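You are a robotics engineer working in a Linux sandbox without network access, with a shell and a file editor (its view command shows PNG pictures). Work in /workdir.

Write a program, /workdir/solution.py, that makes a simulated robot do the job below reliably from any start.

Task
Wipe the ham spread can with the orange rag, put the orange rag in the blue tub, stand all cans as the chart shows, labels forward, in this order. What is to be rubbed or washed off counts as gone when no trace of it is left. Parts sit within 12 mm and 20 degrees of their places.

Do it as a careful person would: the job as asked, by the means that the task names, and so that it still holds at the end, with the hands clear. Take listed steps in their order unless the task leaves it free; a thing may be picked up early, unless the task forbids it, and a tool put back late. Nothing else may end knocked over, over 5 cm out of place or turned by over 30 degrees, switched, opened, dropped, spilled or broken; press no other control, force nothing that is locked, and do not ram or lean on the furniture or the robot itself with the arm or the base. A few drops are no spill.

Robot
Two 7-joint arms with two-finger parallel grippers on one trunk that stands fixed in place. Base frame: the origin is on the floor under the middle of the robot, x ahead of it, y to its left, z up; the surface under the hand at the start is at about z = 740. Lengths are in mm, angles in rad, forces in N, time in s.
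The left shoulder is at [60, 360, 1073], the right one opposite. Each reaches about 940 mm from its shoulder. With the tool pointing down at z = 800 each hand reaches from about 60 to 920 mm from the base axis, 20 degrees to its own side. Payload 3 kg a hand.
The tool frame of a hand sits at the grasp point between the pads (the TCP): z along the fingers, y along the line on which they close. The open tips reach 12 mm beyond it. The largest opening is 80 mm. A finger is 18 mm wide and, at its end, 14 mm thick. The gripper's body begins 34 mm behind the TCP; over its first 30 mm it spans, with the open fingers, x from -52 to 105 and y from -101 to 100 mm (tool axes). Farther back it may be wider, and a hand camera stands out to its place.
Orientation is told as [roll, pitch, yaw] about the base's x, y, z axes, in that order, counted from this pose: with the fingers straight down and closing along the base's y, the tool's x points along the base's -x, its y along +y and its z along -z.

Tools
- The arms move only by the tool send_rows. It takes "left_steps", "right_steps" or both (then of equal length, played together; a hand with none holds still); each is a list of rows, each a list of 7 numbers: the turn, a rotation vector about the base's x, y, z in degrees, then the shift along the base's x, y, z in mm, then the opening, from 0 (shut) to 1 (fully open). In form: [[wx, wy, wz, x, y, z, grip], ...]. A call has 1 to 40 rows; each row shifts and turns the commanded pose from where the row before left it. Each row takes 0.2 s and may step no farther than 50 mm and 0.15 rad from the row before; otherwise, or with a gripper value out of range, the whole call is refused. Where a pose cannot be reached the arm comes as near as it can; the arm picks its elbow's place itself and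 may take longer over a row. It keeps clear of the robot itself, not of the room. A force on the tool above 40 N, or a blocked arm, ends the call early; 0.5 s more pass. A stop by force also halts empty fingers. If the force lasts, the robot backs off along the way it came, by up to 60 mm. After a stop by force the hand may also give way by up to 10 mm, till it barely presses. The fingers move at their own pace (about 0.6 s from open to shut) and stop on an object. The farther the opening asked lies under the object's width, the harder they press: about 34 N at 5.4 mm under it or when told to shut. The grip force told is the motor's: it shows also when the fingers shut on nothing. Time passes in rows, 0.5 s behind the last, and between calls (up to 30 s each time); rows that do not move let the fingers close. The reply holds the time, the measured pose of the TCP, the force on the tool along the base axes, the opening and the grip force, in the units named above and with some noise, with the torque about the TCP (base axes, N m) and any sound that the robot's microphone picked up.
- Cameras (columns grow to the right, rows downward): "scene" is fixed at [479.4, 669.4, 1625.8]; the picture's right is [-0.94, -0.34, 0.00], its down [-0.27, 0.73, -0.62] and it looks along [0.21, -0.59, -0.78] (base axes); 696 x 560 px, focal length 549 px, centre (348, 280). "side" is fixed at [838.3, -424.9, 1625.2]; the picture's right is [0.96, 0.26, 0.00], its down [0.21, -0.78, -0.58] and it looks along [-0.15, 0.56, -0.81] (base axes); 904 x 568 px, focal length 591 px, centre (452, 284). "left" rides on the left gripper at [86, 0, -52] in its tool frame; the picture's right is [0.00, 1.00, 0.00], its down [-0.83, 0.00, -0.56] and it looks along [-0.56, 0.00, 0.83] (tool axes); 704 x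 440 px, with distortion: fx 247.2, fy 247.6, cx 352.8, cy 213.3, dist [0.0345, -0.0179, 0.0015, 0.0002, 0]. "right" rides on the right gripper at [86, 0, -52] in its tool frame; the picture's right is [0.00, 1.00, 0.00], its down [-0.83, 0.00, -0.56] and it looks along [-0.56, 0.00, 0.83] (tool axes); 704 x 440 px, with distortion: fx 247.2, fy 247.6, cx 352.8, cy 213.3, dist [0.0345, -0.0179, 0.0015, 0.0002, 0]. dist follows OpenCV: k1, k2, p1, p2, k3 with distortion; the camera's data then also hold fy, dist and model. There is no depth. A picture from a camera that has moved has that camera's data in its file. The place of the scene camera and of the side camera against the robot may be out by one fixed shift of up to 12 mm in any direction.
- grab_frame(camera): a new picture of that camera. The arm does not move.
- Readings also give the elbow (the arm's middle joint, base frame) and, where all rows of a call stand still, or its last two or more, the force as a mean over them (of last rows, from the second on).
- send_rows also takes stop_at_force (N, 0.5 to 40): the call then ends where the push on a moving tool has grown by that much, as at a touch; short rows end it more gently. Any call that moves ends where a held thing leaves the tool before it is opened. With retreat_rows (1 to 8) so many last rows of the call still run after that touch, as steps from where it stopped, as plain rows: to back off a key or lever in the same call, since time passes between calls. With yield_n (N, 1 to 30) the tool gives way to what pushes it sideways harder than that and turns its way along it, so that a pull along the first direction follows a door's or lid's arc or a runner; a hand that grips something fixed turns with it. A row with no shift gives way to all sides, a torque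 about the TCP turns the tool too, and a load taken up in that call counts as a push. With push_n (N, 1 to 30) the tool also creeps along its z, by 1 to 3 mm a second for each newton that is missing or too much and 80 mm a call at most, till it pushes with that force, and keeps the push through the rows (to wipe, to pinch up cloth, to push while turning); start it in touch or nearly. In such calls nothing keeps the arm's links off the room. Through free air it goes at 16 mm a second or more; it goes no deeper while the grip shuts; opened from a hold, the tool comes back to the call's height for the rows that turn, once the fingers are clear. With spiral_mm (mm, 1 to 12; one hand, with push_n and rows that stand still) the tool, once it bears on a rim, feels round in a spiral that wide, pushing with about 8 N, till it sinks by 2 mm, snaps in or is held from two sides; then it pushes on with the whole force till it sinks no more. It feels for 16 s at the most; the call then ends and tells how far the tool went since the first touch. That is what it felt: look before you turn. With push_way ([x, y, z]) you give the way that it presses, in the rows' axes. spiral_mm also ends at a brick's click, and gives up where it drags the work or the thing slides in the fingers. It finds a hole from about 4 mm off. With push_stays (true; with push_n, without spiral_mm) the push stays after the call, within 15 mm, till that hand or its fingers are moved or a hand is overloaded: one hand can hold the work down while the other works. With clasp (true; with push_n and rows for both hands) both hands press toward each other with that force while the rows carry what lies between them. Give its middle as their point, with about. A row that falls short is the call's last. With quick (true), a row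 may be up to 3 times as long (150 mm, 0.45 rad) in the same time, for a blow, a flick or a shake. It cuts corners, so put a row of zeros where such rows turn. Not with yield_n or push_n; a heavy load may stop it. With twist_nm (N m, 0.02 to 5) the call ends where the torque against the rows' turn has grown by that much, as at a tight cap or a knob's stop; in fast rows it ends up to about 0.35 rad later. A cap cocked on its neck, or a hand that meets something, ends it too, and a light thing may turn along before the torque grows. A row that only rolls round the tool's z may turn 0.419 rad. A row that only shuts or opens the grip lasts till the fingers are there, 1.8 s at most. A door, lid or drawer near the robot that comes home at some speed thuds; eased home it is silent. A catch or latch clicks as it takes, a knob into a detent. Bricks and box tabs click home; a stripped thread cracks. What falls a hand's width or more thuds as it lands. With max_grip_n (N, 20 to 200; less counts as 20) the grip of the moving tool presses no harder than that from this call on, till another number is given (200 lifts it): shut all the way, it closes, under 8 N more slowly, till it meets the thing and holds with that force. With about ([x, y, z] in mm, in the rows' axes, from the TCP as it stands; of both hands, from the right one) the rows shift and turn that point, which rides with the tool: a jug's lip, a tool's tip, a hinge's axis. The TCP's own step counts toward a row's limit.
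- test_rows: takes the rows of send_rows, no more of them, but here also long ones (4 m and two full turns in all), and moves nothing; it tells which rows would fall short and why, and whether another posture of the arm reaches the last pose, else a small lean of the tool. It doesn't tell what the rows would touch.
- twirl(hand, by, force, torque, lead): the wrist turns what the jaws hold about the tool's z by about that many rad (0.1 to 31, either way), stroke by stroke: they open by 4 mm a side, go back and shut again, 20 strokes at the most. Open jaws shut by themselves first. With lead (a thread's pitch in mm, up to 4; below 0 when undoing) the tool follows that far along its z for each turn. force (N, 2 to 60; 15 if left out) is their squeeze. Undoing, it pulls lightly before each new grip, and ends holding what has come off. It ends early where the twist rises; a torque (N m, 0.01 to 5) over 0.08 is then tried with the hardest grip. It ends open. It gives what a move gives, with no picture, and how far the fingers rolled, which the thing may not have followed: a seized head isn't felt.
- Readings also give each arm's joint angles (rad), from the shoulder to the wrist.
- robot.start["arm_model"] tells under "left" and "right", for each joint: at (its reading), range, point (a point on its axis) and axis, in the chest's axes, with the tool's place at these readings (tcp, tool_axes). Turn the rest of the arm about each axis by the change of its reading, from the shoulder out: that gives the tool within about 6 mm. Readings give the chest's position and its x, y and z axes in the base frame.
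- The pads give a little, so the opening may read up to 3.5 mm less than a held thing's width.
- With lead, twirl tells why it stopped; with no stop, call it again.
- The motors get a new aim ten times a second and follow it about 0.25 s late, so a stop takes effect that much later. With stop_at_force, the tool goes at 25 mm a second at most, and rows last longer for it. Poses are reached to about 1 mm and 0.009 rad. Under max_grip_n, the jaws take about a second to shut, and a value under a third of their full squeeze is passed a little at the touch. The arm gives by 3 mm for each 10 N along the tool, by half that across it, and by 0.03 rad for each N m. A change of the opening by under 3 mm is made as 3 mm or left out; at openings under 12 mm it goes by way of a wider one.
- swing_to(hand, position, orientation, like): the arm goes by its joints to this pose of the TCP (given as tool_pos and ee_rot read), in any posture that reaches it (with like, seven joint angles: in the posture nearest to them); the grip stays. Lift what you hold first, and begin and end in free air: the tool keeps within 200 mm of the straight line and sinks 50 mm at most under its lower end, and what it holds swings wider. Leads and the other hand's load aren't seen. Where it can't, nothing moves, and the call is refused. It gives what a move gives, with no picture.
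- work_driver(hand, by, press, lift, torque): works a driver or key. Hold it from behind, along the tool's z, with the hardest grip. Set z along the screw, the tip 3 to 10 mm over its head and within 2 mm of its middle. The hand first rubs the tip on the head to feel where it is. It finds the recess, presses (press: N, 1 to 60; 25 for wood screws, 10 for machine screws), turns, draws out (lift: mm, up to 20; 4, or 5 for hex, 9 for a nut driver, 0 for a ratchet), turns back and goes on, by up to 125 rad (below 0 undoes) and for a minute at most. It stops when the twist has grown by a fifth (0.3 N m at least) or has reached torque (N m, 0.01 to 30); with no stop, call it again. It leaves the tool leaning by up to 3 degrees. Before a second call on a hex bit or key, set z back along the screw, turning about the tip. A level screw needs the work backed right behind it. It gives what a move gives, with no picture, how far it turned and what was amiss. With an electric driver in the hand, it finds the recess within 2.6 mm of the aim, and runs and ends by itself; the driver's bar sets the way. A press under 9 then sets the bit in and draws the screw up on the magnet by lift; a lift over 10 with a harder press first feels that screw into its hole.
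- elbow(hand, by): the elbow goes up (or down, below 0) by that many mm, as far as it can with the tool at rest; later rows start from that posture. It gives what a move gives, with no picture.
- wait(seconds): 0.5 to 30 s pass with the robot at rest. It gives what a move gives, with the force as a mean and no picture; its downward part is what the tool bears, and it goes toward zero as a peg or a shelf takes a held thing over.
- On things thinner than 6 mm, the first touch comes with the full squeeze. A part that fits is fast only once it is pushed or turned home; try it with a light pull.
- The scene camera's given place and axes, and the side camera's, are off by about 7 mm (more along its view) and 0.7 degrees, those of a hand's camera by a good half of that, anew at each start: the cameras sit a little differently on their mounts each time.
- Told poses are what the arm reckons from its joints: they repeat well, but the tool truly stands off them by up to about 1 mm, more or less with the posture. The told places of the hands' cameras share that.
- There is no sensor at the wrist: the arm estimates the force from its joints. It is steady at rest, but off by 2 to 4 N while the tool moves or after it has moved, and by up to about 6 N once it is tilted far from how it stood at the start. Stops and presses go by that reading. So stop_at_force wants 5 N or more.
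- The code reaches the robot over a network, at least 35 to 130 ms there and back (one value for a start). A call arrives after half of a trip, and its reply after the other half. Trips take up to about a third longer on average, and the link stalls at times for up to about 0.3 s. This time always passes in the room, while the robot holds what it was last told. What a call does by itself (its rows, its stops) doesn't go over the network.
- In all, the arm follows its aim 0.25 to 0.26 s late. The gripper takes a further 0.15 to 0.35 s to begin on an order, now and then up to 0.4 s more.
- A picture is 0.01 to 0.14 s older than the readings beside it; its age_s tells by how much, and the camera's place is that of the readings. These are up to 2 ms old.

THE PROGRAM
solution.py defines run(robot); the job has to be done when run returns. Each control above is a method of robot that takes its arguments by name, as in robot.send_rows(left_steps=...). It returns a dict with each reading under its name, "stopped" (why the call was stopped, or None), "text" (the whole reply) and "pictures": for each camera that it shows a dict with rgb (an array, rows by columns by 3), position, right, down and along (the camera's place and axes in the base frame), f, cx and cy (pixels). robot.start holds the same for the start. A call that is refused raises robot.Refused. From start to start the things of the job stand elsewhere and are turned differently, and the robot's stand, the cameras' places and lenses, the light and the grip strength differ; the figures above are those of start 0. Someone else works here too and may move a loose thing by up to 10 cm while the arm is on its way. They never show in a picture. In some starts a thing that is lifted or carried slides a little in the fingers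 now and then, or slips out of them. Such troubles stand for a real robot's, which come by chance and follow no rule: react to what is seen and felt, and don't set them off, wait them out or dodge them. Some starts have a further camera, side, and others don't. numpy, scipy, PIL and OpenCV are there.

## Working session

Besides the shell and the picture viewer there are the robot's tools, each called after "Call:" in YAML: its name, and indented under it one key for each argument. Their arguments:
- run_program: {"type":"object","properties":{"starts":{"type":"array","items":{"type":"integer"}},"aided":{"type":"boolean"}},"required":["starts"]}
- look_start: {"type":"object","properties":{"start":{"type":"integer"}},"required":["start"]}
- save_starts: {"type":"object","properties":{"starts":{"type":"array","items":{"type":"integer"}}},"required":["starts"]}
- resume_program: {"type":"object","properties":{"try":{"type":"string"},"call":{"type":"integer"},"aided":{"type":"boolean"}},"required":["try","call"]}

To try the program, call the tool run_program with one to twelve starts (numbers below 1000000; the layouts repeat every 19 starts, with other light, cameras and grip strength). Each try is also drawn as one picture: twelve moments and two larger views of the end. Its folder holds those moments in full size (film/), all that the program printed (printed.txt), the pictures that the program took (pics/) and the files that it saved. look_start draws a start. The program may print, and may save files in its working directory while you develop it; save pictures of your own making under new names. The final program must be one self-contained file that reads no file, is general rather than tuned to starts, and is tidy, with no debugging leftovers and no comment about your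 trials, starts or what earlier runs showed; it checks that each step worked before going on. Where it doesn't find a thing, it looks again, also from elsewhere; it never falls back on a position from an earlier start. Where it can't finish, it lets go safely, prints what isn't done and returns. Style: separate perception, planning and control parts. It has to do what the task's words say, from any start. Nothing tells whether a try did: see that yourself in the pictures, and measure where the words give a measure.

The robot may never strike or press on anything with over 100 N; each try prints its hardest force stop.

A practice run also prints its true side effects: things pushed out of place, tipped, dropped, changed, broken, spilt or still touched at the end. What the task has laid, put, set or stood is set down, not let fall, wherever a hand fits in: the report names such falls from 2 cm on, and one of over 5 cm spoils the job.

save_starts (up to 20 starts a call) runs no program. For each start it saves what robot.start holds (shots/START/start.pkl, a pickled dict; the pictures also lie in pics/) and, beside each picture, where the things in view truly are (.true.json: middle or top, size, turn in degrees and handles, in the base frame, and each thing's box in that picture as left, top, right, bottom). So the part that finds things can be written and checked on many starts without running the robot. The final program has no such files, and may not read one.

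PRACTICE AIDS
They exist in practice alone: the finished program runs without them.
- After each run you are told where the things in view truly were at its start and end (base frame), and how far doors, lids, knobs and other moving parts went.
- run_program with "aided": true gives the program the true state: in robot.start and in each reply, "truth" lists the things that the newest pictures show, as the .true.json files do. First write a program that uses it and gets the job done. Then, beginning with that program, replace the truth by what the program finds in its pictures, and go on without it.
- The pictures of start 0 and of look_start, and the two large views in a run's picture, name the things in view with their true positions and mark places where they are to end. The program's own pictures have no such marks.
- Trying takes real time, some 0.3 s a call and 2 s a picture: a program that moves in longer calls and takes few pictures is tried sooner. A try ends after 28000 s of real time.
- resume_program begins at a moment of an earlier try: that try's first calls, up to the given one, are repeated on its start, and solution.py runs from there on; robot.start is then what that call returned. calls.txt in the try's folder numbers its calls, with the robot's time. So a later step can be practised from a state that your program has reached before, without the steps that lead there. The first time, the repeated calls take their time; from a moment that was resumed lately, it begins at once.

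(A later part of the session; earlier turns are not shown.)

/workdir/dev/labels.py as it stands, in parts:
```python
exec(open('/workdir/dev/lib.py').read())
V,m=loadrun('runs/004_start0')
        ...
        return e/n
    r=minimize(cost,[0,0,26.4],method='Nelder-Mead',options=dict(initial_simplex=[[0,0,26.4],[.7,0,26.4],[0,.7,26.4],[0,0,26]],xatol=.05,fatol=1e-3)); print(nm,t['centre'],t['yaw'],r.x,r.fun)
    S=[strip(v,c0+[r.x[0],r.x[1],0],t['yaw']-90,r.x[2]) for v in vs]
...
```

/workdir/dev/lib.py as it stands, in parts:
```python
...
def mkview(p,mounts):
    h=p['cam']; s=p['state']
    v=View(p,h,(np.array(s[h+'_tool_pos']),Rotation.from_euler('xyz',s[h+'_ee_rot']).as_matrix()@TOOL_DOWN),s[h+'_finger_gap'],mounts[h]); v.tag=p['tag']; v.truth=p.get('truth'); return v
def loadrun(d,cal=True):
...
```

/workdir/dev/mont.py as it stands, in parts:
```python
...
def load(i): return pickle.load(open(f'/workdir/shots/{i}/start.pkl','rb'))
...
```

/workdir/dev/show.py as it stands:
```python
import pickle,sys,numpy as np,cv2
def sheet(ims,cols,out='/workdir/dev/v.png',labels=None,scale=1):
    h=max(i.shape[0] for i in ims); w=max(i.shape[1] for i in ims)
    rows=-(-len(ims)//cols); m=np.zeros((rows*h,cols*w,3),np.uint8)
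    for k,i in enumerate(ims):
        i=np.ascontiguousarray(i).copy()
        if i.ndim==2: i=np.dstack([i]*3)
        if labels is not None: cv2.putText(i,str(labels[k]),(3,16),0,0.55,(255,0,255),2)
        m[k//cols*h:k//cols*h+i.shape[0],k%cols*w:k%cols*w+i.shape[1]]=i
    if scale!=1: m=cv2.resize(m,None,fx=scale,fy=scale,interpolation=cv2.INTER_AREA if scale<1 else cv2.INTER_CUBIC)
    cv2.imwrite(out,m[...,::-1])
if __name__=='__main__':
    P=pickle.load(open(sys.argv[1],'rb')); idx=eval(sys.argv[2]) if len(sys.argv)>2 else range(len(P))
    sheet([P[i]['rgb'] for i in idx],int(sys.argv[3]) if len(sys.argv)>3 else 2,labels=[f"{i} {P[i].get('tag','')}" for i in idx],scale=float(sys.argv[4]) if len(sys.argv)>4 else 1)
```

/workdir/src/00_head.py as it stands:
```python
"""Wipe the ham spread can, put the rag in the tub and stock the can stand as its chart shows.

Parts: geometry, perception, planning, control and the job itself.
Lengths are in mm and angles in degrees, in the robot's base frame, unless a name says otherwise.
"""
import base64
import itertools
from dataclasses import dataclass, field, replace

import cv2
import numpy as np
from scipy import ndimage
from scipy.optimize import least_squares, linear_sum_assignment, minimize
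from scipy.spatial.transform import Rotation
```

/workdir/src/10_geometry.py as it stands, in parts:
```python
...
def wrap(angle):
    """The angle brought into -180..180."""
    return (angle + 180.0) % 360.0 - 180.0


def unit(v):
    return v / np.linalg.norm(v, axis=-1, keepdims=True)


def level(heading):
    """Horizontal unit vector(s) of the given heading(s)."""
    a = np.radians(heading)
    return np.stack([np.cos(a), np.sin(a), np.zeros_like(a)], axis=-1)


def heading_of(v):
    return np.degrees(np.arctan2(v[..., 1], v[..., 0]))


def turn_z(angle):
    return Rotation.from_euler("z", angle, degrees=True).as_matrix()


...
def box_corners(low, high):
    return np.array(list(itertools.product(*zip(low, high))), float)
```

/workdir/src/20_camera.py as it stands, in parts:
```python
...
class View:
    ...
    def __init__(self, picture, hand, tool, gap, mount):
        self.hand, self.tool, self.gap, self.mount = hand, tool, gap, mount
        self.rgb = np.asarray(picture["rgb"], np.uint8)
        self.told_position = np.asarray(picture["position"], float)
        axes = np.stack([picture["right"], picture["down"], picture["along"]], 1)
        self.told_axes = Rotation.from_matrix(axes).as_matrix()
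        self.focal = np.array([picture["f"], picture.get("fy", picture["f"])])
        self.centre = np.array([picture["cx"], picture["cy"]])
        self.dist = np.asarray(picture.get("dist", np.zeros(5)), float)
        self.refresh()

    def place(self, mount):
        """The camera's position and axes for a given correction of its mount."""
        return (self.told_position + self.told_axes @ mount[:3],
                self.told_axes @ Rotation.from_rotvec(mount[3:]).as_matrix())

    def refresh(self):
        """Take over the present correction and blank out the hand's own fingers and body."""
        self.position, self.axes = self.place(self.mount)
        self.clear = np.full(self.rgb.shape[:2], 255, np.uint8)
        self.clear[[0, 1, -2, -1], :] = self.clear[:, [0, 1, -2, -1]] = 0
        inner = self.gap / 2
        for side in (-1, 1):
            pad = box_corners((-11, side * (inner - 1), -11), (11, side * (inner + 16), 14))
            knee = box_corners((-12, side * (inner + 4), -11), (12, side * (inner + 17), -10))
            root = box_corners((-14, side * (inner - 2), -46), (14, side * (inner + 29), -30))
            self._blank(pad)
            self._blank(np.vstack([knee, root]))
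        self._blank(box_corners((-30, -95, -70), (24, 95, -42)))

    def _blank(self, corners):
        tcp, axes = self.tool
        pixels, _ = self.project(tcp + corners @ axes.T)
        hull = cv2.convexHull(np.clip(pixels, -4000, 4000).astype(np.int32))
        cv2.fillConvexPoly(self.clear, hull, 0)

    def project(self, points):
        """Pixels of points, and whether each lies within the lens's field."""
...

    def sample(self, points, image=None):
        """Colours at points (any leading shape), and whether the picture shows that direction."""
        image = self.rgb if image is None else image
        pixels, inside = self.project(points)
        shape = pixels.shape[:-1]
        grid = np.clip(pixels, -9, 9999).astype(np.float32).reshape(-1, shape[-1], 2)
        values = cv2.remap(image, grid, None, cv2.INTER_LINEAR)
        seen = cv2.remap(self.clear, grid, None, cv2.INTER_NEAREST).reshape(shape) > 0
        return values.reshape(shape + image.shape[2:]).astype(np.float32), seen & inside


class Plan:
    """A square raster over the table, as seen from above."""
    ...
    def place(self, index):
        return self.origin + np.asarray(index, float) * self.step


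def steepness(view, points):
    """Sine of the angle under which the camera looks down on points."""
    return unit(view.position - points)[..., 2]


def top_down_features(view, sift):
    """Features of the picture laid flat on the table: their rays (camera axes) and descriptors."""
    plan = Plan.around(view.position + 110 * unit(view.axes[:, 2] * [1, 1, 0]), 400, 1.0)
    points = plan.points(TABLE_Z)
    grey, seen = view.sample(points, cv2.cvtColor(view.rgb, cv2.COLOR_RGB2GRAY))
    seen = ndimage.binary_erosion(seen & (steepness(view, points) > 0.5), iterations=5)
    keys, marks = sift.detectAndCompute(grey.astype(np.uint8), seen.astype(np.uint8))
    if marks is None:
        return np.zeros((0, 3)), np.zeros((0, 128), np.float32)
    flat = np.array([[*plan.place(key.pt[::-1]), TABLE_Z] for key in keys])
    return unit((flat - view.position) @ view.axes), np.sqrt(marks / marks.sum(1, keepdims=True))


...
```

View /workdir/dev/v.png

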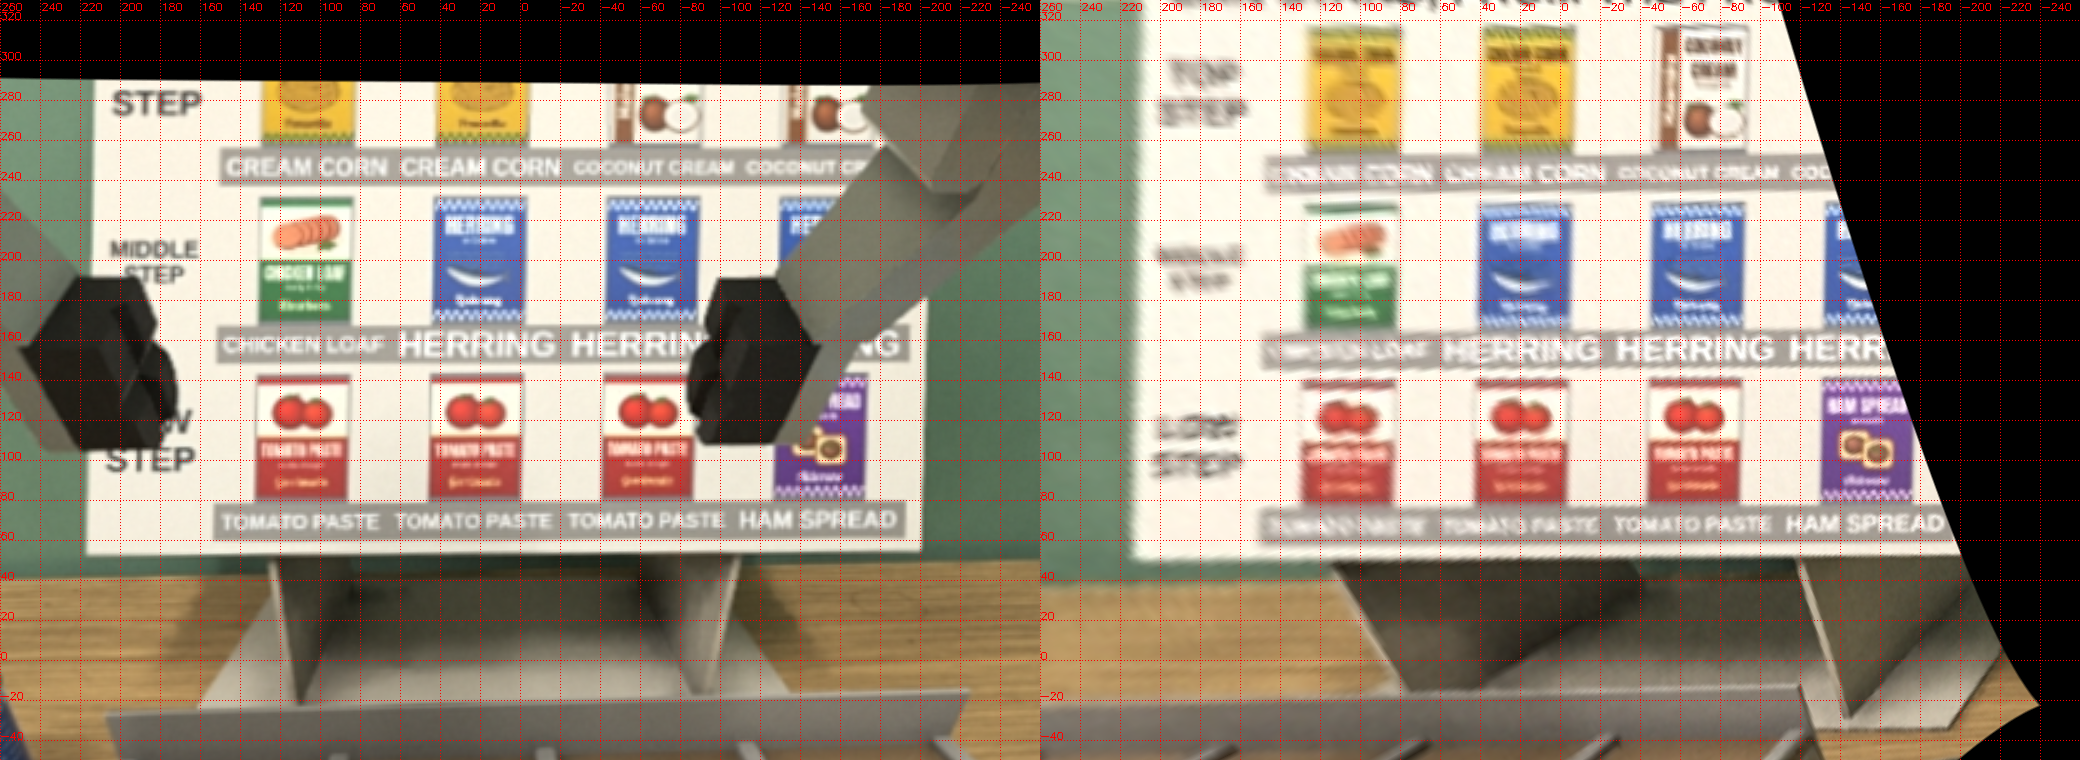

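```bash
cd /workdir; cat > dev/mkatlas.py <<'E'
import numpy as np,cv2,base64,textwrap,sys
from scipy import ndimage
L=np.load(sys.argv[1]); out=[]
for im in L:
    im=im.astype(np.float32)
    if len(sys.argv)<3:
        body=im[10:-10]; ch=body/(body.sum(-1,keepdims=True)+1); ref=np.median(ch[:,np.r_[0:15,345:360]].reshape(-1,3),0)
        lum=body.sum(-1); w=np.exp(-((ch-ref)**2).sum(-1)/0.04**2)
        if ref.max()<0.45: w=w*(lum>np.percentile(lum,60,axis=0)); w[:,18:82]=0; w[:,278:340]=0; w[:,117:150]=0
        g=ndimage.gaussian_filter1d((w*lum).sum(0),5,mode='wrap')/(ndimage.gaussian_filter1d(w.sum(0),5,mode='wrap')+1e-9)
        ok=ndimage.gaussian_filter1d(w.sum(0),5,mode='wrap')>2; g=np.interp(np.arange(360),np.flatnonzero(ok),g[ok],period=360)
        im=im/g[None,:,None]; im*=215/np.percentile(im[10:-10].max(-1),97)
    out.append(cv2.resize(im[4:172],(120,42),interpolation=cv2.INTER_AREA))
A=np.clip(np.vstack(out),0,255).astype(np.uint8)
ok,buf=cv2.imencode('.jpg',A[...,::-1],[cv2.IMWRITE_JPEG_QUALITY,72,cv2.IMWRITE_JPEG_OPTIMIZE,1])
s=base64.b64encode(buf).decode(); print(len(s))
open('/workdir/src/15_labels.py','w').write('''

# The products, and their labels unrolled one under the other (a JPEG; fronts in the middle).
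KINDS = ("ham spread", "cream corn", "tomato paste", "herring", "coconut cream", "chicken loaf")
LABEL_SHEET = """
'''+'\n'.join(textwrap.wrap(s,100))+'\n"""\n')
B=cv2.imdecode(buf,1); cv2.imwrite('/workdir/dev/v.png',cv2.resize(np.hstack([B[:126],B[126:]]),None,fx=4,fy=4,interpolation=cv2.INTER_CUBIC))
E
python3 dev/mkatlas.py dev/labels_raw.npy
python3 - <<'E'
import re
s=open('/workdir/src/20_camera.py').read()
s=s.replace('''    def sample(self, points, image=None):
        """Colours at points (any leading shape), and whether the picture shows that direction."""
        image = self.rgb if image is None else image
        pixels, inside = self.project(points)
        shape = pixels.shape[:-1]
        grid = np.clip(pixels, -9, 9999).astype(np.float32).reshape(-1, shape[-1], 2)
        values = cv2.remap(image, grid, None, cv2.INTER_LINEAR)
        seen = cv2.remap(self.clear, grid, None, cv2.INTER_NEAREST).reshape(shape) > 0
        return values.reshape(shape + image.shape[2:]).astype(np.float32), seen & inside
''','''    def read(self, pixels):
        """Colours at pixels (any leading shape), and whether each is in clear view."""
        shape = pixels.shape[:-1]
        grid = np.clip(pixels, -9, 9999).astype(np.float32).reshape(-1, shape[-1], 2)
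        colours = cv2.remap(self.colours, grid, None, cv2.INTER_LINEAR).reshape(shape + (3,))
        return colours, cv2.remap(self.clear, grid, None, cv2.INTER_NEAREST).reshape(shape) > 0

    def sample(self, points):
        """Colours in the direction of points, and whether each is in clear view."""
        pixels, inside = self.project(points)
        colours, seen = self.read(pixels)
        return colours, seen & inside

    def without(self, solids):
        """This view with convex solids (each an array of corners) blanked out."""
        other = copy.copy(self)
        other.clear = self.clear.copy()
        for corners in solids:
            other.blank(corners)
        return other
''')
s=s.replace('''    def _blank(self, corners):
        tcp, axes = self.tool
        pixels, _ = self.project(tcp + corners @ axes.T)
        hull = cv2.convexHull(np.clip(pixels, -4000, 4000).astype(np.int32))
        cv2.fillConvexPoly(self.clear, hull, 0)
''','''    def blank(self, corners):
        ahead = (corners - self.position) @ self.axes[:, 2] > 5
        if ahead.sum() > 2:
            pixels = np.clip(self.project(corners[ahead])[0], -4000, 4000)
            cv2.fillConvexPoly(self.clear, cv2.convexHull(pixels.astype(np.int32)), 0)
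''')
s=s.replace('''        inner = self.gap / 2
''','''        tcp, axes = self.tool
        inner = self.gap / 2
''').replace('''            self._blank(pad)
            self._blank(np.vstack([knee, root]))
        self._blank(box_corners((-30, -95, -70), (24, 95, -42)))''','''            self.blank(tcp + pad @ axes.T)
            self.blank(tcp + np.vstack([knee, root]) @ axes.T)
        self.blank(tcp + box_corners((-30, -95, -70), (24, 95, -42)) @ axes.T)''')
s=s.replace('''        self.rgb = np.asarray(picture["rgb"], np.uint8)
''','''        self.colours = np.asarray(picture["rgb"], np.float32)
''').replace("self.rgb.shape[:2]","self.colours.shape[:2]")
s=s.replace('''    grey, seen = view.sample(points, cv2.cvtColor(view.rgb, cv2.COLOR_RGB2GRAY))
''','''    colours, seen = view.sample(points)
''').replace("sift.detectAndCompute(grey.astype(np.uint8)","sift.detectAndCompute(colours.mean(-1).astype(np.uint8)")
open('/workdir/src/20_camera.py','w').write(s)
s=open('/workdir/src/00_head.py').read().replace("import itertools","import copy\nimport itertools"); open('/workdir/src/00_head.py','w').write(s)
s=open('/workdir/dev/lib.py').read().replace("v.tag=p['tag'];","v.tag=p['tag']; v.rgb=p['rgb'];"); open('/workdir/dev/lib.py','w').write(s)
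E
cat > src/30_cans.py <<'E'


# ======================================================================================
# Perception: cans
# ======================================================================================

@dataclass(eq=False)
class Can:
    """A can: its middle, its axes (columns: label front, sideways, toward the lid) and its kind."""
    centre: np.ndarray
    axes: np.ndarray = field(default_factory=lambda: np.eye(3))
    kind: int = -1
    match: float = 0.0

    @classmethod
    def standing(cls, foot, front=0.0, kind=-1):
        return cls(np.asarray(foot, float) + UP * CAN_H / 2, turn_z(front), kind)

    @property
    def name(self):
        return KINDS[self.kind] + " can"

    @property
    def foot(self):
        return self.centre - self.axes[:, 2] * CAN_H / 2

    @property
    def lid(self):
        return self.centre + self.axes[:, 2] * CAN_H / 2

    @property
    def front(self):
        return float(heading_of(self.axes[:, 0]))

    @property
    def lean(self):
        return float(np.degrees(np.arccos(np.clip(self.axes[2, 2], -1, 1))))

    def world(self, local):
        return self.centre + local @ self.axes.T

    def outline(self, margin=1.0):
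        ring = (CAN_R + margin) * level(np.arange(0.0, 360.0, 15.0))
        return self.world(np.vstack([ring + UP * (CAN_H / 2 + margin), ring - UP * CAN_H / 2]))

    def nudged(self, shift, turn):
        """The can shifted (mm) and turned about its middle (rotation vector, degrees)."""
        spin = cv2.Rodrigues(np.radians(np.asarray(turn, float)))[0]
        return replace(self, centre=self.centre + shift, axes=spin @ self.axes)


LABEL_R, LABEL_STEP = 25.9, 3.0
LABELS = cv2.imdecode(np.frombuffer(base64.b64decode(LABEL_SHEET), np.uint8), cv2.IMREAD_COLOR)
LABELS = LABELS[..., ::-1].reshape(len(KINDS), -1, 120, 3).astype(np.float32)
LABEL_ROWS = LABELS.shape[1]


def wall_grid(fineness):
    """Points of the label's raster on a can's wall, in the can's axes, and their normals."""
    angles = (np.arange(120 * fineness) + 0.5) * LABEL_STEP / fineness - 180
    heights = 42 - (np.arange(LABEL_ROWS * fineness) + 0.5) * 2 / fineness
    normals = level(angles)
    return LABEL_R * normals[None] + heights[:, None, None] * UP, normals


WALL, WALL_NORMALS = wall_grid(2)
WALL_TRUST = np.interp(np.arange(LABEL_ROWS), [0, 1, LABEL_ROWS - 10, LABEL_ROWS - 1], [0.4, 1, 1, 0.15])


def tint(colours):
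    """Colour without brightness: the shares of red, green and blue."""
    return colours / (colours.sum(-1, keepdims=True) + 15)


def pattern(colours, weight):
    """The print on an unrolled label, with the shading taken out."""
    def spread(values):
        return ndimage.uniform_filter(values, (15, 17, 1), mode=("constant", "wrap", "constant"))
    tone = np.log(colours + 25)
    return tone - spread(tone * weight[..., None]) / (spread(weight[..., None]) + 1e-6)


LABEL_PATTERNS = np.array([pattern(label, np.ones(label.shape[:2], np.float32)) for label in LABELS])


def unroll(can, view):
    """The can's wall as the view shows it, on the label's raster, with a weight for each spot."""
    eye = (view.position - can.centre) @ can.axes
    facing = (WALL_NORMALS @ eye - LABEL_R) / np.linalg.norm(eye - LABEL_R * WALL_NORMALS, axis=1)
    shown = facing > 0.2
    colours, weight = np.zeros(WALL.shape, np.float32), np.zeros(WALL.shape[:2], np.float32)
    if shown.any():
        colours[:, shown], seen = view.sample(can.world(WALL[:, shown]))
        weight[:, shown] = seen * np.minimum(facing[shown] - 0.2, 0.35) / 0.35
    size = (120, LABEL_ROWS)
    weight = weight.reshape(LABEL_ROWS, 2, 120, 2).min((1, 3)) * WALL_TRUST[:, None]
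    near = min(1.0, 170.0 / np.linalg.norm(eye)) ** 2
    return cv2.resize(colours, size, interpolation=cv2.INTER_AREA), (weight * near).astype(np.float32)


def label_scores(can, views):
    """How well each kind fits (rows) when turned by each step (columns), and how much was seen."""
    def sweep(seen, known):
        both = np.conj(np.fft.rfft(known, axis=2)) * np.fft.rfft(seen, axis=1)
        return np.fft.irfft(both.sum((1, 3)), 120, axis=1)

    cross, known_power, tint_miss = np.zeros((3, len(KINDS), 120))
    seen_power = amount = 1e-6
    known_tints = ndimage.uniform_filter(tint(LABELS), (1, 5, 5, 1))
    for view in views:
        colours, weight = unroll(can, view)
        if weight.sum() < 10:
            continue
        seen, w = pattern(colours, weight), np.repeat(weight[..., None], 3, -1)
        cross += sweep(seen * w, LABEL_PATTERNS)
        known_power += sweep(w, LABEL_PATTERNS ** 2)
        seen_power += np.sum(w * seen ** 2)
        tints = ndimage.uniform_filter(tint(colours), (5, 5, 1))
        tint_miss += np.sum(w * tints ** 2) - 2 * sweep(w * tints, known_tints) + sweep(w, known_tints ** 2)
        amount += weight.sum()
    likeness = cross / np.sqrt(seen_power * np.abs(known_power) + 1e-6)
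    return likeness - 2.5 * np.maximum(np.sqrt(np.abs(tint_miss) / amount) - 0.1, 0), amount


def read_label(can, views, kinds=None):
    """The can with its kind and its turn about its own axis set as the pictures show them."""
    scores, amount = label_scores(can, views)
    if kinds is not None:
        scores[[k for k in range(len(KINDS)) if k not in kinds]] = -1
    kind, step = np.unravel_index(scores.argmax(), scores.shape)
    return replace(can, axes=can.axes @ turn_z(step * LABEL_STEP), kind=int(kind),
                   match=float(scores.max() * min(1.0, amount / 120)))


def label_likeness(can, view):
    """Correlation of the wall in one view with the can's label, and the amount of wall seen."""
    colours, weight = unroll(can, view)
    if weight.sum() < 10:
        return 0.0, 0.0
    seen, known, w = pattern(colours, weight), pattern(LABELS[can.kind], weight), weight[..., None]
    power = np.sqrt(np.sum(w * seen ** 2) * np.sum(w * known ** 2)) + 1e-6
    return float(np.sum(w * seen * known) / power), float(weight.sum())


def outline_contrast(can, view):
    """Mean contrast (0..1) across the can's outline in the view, and the share of it that is seen."""
    eye = (view.position - can.centre) @ can.axes
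    toward, apart = heading_of(eye), np.hypot(eye[0], eye[1])
    edge = np.degrees(np.arccos(min(1.0, CAN_R / apart)))
    end = UP * (CAN_H / 2 - 0.6)
    rim = CAN_R - 0.3
    top_hidden = edge if eye[2] > end[2] else 180 - edge
    top_middle = toward + (180 if eye[2] > end[2] else 0)
    curves = [rim * level(top_middle + np.linspace(-1, 1, 41) * (180 - top_hidden)) + end]
    if edge > 35:
        for side in (-1, 1):
            curves.append(LABEL_R * level(toward + side * edge) + np.linspace(-30, 38, 13)[:, None] * UP)
    pixels, inside = view.project(can.world(np.vstack(curves)))
    starts = np.cumsum([len(curve) for curve in curves])[:-1]
    along = np.vstack([np.gradient(part, axis=0) for part in np.split(pixels, starts)])
    across = unit(along + 1e-9)[:, ::-1] * [1.2, -1.2]
    colours, seen = view.read(np.stack([pixels + across, pixels - across]))
    seen = seen.all(0) & inside
    jump = np.linalg.norm(colours[0] - colours[1], axis=-1) / (colours.mean((0, 2)) + 30)
    return float(np.sum(seen * jump / (jump + 0.35)) / (seen.sum() + 5)), float(seen.mean())


def clear_of(can, others, views):
    """The views with those other cans blanked out that stand before this one."""
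    def before(other, view):
        return (np.linalg.norm((other.centre - view.position)[:2])
                < np.linalg.norm((can.centre - view.position)[:2]) + (other.lid[2] > can.lid[2] + 10) * 20)
    others = [other for other in others if np.linalg.norm(other.centre - can.centre) > 25]
    return [view.without([other.outline() for other in others if before(other, view)]) for view in views]


def best_views(can, views, count):
    """The views that show most of the can's wall."""
    amounts = np.array([unroll(can, view)[1].sum() for view in views])
    return [views[i] for i in np.argsort(-amounts)[:count] if amounts[i] > 0.2 * amounts.max()]


def fit_can(can, views, freedoms):
    """The can moved so that its label and outline fit the views best.

    Each freedom is a shift and a turn (six numbers) about as large as the doubt in that direction.
    """
    freedoms = np.array(freedoms, float)

    def moved(amounts):
        change = amounts @ freedoms
        return can.nudged(change[:3], change[3:])

    label_weights = np.array([min(1.0, unroll(can, view)[1].sum() / 500) for view in views])
    edge_weights = np.array([outline_contrast(can, view)[1] * min(1.0, 170 / np.linalg.norm(
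        view.position - can.lid)) for view in views])

    def cost(amounts):
        trial = moved(amounts)
        return 0.004 * amounts @ amounts - sum(
            (a * label_likeness(trial, view)[0] if a > 0.03 else 0) + b * outline_contrast(trial, view)[0]
            for view, a, b in zip(views, label_weights, edge_weights))

    simplex = np.vstack([np.zeros(len(freedoms)), np.eye(len(freedoms)) * 0.6])
    found = moved(minimize(cost, simplex[0], method="Nelder-Mead",
                           options=dict(initial_simplex=simplex, xatol=0.04, fatol=0.002, maxfev=220)).x)
    likeness, amounts = np.array([label_likeness(found, view) for view in views]).T
    return replace(found, match=float(likeness @ amounts / max(amounts.sum(), 120)))


STANDING = [(2.5, 0, 0, 0, 0, 0), (0, 2.5, 0, 0, 0, 0), (0, 0, 0, 0, 0, 5)]


def ring_map(views, plan, z):
    """How much each spot of the plan looks like the middle of a lid at height z."""
    reach = int(30 / plan.step)
    di, dj = np.mgrid[-reach:reach + 1, -reach:reach + 1] * plan.step
    radius, angle = np.hypot(di, dj), np.arctan2(di, dj)
    ring = np.exp(-((radius - 25.5) / 2.5) ** 2) + 0.3 * np.exp(-((radius - 20) / 2.5) ** 2)
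    ring /= ring.sum()
    points = plan.points(z)
    total, weights = np.zeros((2,) + points.shape[:2], np.float32)
    for view in views:
        colours, seen = view.sample(points)
        colours = cv2.GaussianBlur(np.log(colours + 25), (0, 0), 0.7)
        gj, gi = (cv2.Sobel(colours, -1, *order) / 8 for order in ((1, 0), (0, 1)))
        power = ((gi ** 2 + gj ** 2).sum(-1) + 0.004) / (seen + 1e-9)
        score = (cv2.filter2D((gj ** 2 - gi ** 2).sum(-1) / power, -1, ring * np.cos(2 * angle))
                 + cv2.filter2D(2 * (gi * gj).sum(-1) / power, -1, ring * np.sin(2 * angle)))
        shown = cv2.filter2D(seen.astype(np.float32), -1, ring)
        away = np.linalg.norm(view.position - points, axis=-1)
        weight = (np.clip(steepness(view, points) - 0.3, 0, 0.4) * np.clip(4 * shown - 2.6, 0, 1)
                  * np.minimum(1, 250 / away) ** 2)
        total += weight * score
        weights += weight
    return total / (weights + 0.04)


def lid_spots(views, plan, z, least=0.2):
    """Feet of the cans whose lids show at about height z, the clearest first."""
    score = ring_map(views, plan, z)
    peaks = np.argwhere((score == ndimage.maximum_filter(score, int(60 / plan.step))) & (score > least))
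    peaks = sorted(peaks, key=lambda peak: -score[tuple(peak)])
    return [np.append(plan.place(peak), z - CAN_H) for peak in peaks]


def study_can(can, others, views, kinds=None):
    """Kind, place and turn of a standing can whose place is known to a few millimetres."""
    near = sorted(views, key=lambda view: np.linalg.norm(view.position - can.centre))[:8]
    views = best_views(can, clear_of(can, others, near), 3)
    if not views:
        return replace(can, match=0.0)
    return fit_can(read_label(can, views, kinds), views, STANDING)
E
cat > /tmp/t.py <<'E'
exec(open('/workdir/dev/lib.py').read())
import json
def truth(i):
    T={}
    for f in glob.glob(f'shots/{i}/pics/*.true.json'):
        for t in json.load(open(f))['things']: T[(t['name'],tuple(t.get('centre',t.get('top'))))]=t
    return list(T.values())
for d in('runs/004_start0','runs/005_start19'):
    V,m=loadrun(d); S=[v for v in V if v.tag in('survey','start')]
    t=time.time(); plan=Plan((400,1080),(-760,760),1.5); sc=ring_map(S,plan,831); print(time.time()-t)
    sp=lid_spots(S,plan,831,0.12); cans=[Can.standing([p[0],p[1],744]) for p in sp]
    T=[t for t in truth(0) if t['name'].endswith('can')]
    for c in cans:
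        t0=time.time(); f=study_can(c,cans,S); t=min(T,key=lambda t:np.linalg.norm(c.centre-t['centre']))
        print('%.2f'%sc[tuple(np.round((c.centre[:2]-plan.origin)/1.5).astype(int))],f.name,'|',t['name'],(c.centre-t['centre'])[:2],(f.centre-t['centre'])[:2],'%.1f m=%.2f t=%.2f'%(wrap(f.front+90-t['yaw']),f.match,time.time()-t0))
E
python3 /tmp/t.py
```

```text
10476
4.632366895675659
0.63 herring can | herring can [-1.   0.5] [-1.41  0.23] 0.9 m=0.80 t=0.46
0.62 coconut cream can | coconut cream can [-1.5 -0.5] [-1.7  -0.76] -0.5 m=0.83 t=0.46
0.62 cream corn can | cream corn can [-1.   1.5] [-0.38  0.74] -0.3 m=0.68 t=0.43
0.61 coconut cream can | coconut cream can [0.  0.5] [-0.23  0.36] 0.8 m=0.85 t=0.44
0.61 tomato paste can | tomato paste can [-0.5  0.5] [-0.51  0.3 ] -0.9 m=0.90 t=0.47
0.59 herring can | herring can [0.  0.5] [-0.37  0.45] -0.4 m=0.89 t=0.46
0.59 chicken loaf can | chicken loaf can [-1.  -0.5] [-1.07 -0.38] 0.8 m=0.85 t=0.46
0.58 ham spread can | ham spread can [-0.5 -1. ] [-0.37  0.14] 0.5 m=0.81 t=0.46
0.58 tomato paste can | tomato paste can [-1.  1.] [-0.36  0.14] -0.6 m=0.87 t=0.49
0.58 tomato paste can | tomato paste can [-4.5  0.5] [-2.2  0.4] 0.7 m=0.80 t=0.44
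0.55 cream corn can | cream corn can [-2.5  0.5] [-2.19  0.14] 0.5 m=0.67 t=0.47
0.54 herring can | herring can [-1.  -0.5] [-1.87  0.03] 1.8 m=0.75 t=0.40
0.23 coconut cream can | herring can [-259.    12.5] [-258.49   12.23] 152.8 m=0.08 t=0.39
0.17 coconut cream can | herring can [ 227. -239.] [ 227.06 -239.06] -121.2 m=0.07 t=0.39
0.17 coconut cream can | coconut cream can [ -3. 209.] [ -1.48 207.76] 124.9 m=0.13 t=0.64
0.17 coconut cream can | herring can [218. -98.] [217.34 -97.34] 178.3 m=0.19 t=0.38
0.16 coconut cream can | herring can [ 68.  -33.5] [ 68.58 -31.43] 111.6 m=0.11 t=0.59
0.16 coconut cream can | coconut cream can [  48.  -120.5] [  47.41 -118.87] -162.0 m=0.04 t=0.52
0.16 coconut cream can | ham spread can [-59.  147.5] [-63.38 149.88] 39.3 m=0.08 t=0.55
0.15 coconut cream can | herring can [-133.  203.] [-134.02  202.25] 48.2 m=0.08 t=0.59
0.14 coconut cream can | tomato paste can [ 16.  -59.5] [ 16.62 -59.44] -10.9 m=0.05 t=0.41
0.14 coconut cream can | coconut cream can [ 97.5 107. ] [ 97.57 107.  ] 34.6 m=0.13 t=0.48
0.14 herring can | cream corn can [-49.  136.5] [-48.76 136.85] -61.1 m=0.11 t=0.53
0.14 coconut cream can | coconut cream can [  58.5 -188. ] [  60.19 -187.48] 129.7 m=0.10 t=0.50
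0.13 chicken loaf can | herring can [107. -65.] [108.37 -65.96] 20.1 m=0.22 t=0.51
0.13 chicken loaf can | herring can [ 227.  -144.5] [ 227.3  -144.85] 80.5 m=0.14 t=0.51
0.13 coconut cream can | coconut cream can [  0. 137.] [  2.62 137.41] -66.1 m=0.11 t=0.54
0.12 chicken loaf can | herring can [-176.5  195.5] [-175.11  194.62] 77.9 m=0.16 t=0.36
0.12 coconut cream can | herring can [-98.5 258.5] [-98.7 259.3] 43.9 m=0.15 t=0.33
0.12 coconut cream can | coconut cream can [163.5 150.5] [167.65 151.19] -10.7 m=0.15 t=0.79
4.597654819488525
0.64 tomato paste can | tomato paste can [-2. -1.] [-0.26 -0.99] -1.8 m=0.85 t=0.45
0.63 coconut cream can | coconut cream can [ 1.5 -1. ] [ 0.34 -0.89] 0.0 m=0.91 t=0.75
0.63 coconut cream can | coconut cream can [ 0.  -0.5] [-0.55 -0.84] -0.2 m=0.87 t=0.54
0.63 cream corn can | cream corn can [-1.  0.] [-0.01 -0.64] -0.6 m=0.72 t=0.62
0.62 herring can | herring can [0.5 0.5] [-0.11  0.13] 0.7 m=0.85 t=0.66
0.61 chicken loaf can | chicken loaf can [-1.  -0.5] [ 0.04 -0.78] 0.4 m=0.89 t=0.48
0.61 herring can | herring can [ 0. -1.] [-0.42 -0.86] -0.3 m=0.88 t=0.52
0.60 tomato paste can | tomato paste can [-1.5  0.5] [-0.56  0.18] 0.2 m=0.85 t=0.57
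0.58 ham spread can | ham spread can [-2. -1.] [ 0.35 -1.74] -0.2 m=0.85 t=0.63
0.58 tomato paste can | tomato paste can [ 0.5 -0.5] [-0.28 -1.44] -0.7 m=0.88 t=0.54
0.54 cream corn can | cream corn can [0.5 0.5] [-0.21  0.19] 0.1 m=0.73 t=0.58
0.53 herring can | herring can [ 0.5 -0.5] [-0.38 -0.02] 2.3 m=0.78 t=0.51
0.18 coconut cream can | tomato paste can [180.5 -72.5] [180.17 -71.88] -14.3 m=0.12 t=0.45
0.17 chicken loaf can | herring can [ 68. -35.] [ 70.52 -35.2 ] 150.3 m=0.11 t=0.51
0.17 coconut cream can | coconut cream can [ -1.5 207.5] [  0.08 206.13] 122.4 m=0.11 t=0.47
0.17 coconut cream can | ham spread can [-59. 146.] [-58.78 144.21] 136.2 m=0.07 t=0.54
0.16 coconut cream can | coconut cream can [  48.  -120.5] [  48.72 -119.91] 34.1 m=0.06 t=0.61
0.16 ham spread can | herring can [ 234.5 -144.5] [ 238.79 -144.38] 62.5 m=0.19 t=0.53
0.14 coconut cream can | chicken loaf can [  33.5 -141.5] [  33.72 -142.23] -54.4 m=0.14 t=0.54
0.14 coconut cream can | herring can [-149.5  186.5] [-150.69  184.46] 67.7 m=0.05 t=0.61
0.14 coconut cream can | tomato paste can [ 16.  -59.5] [ 16.27 -58.77] -169.0 m=0.09 t=0.52
0.14 coconut cream can | coconut cream can [  60.  -192.5] [  61.25 -188.61] 128.8 m=0.11 t=0.67
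0.14 chicken loaf can | herring can [107. -29.] [106.02 -28.47] -117.9 m=0.18 t=0.26
0.14 chicken loaf can | cream corn can [-187.   96.] [-187.21   93.42] -105.2 m=0.15 t=0.31
0.14 coconut cream can | coconut cream can [ 13.5 137. ] [ 11.81 136.61] 141.9 m=0.11 t=0.54
0.13 chicken loaf can | chicken loaf can [-268.     2.5] [-267.98    0.57] -51.8 m=0.23 t=0.59
0.13 coconut cream can | chicken loaf can [ 24.5 -92. ] [ 21.4  -90.39] 98.2 m=0.16 t=0.46
0.13 coconut cream can | herring can [222.5 -96.5] [219.44 -98.58] -179.1 m=0.13 t=0.72
0.13 chicken loaf can | herring can [-188.5  179. ] [-189.03  177.5 ] 114.2 m=0.11 t=0.42
0.12 herring can | cream corn can [-50.5 136.5] [-49.81 135.79] -56.1 m=0.10 t=0.52
0.12 chicken loaf can | herring can [216.5 -42.5] [216.12 -43.29] 97.8 m=0.15 t=0.50
```

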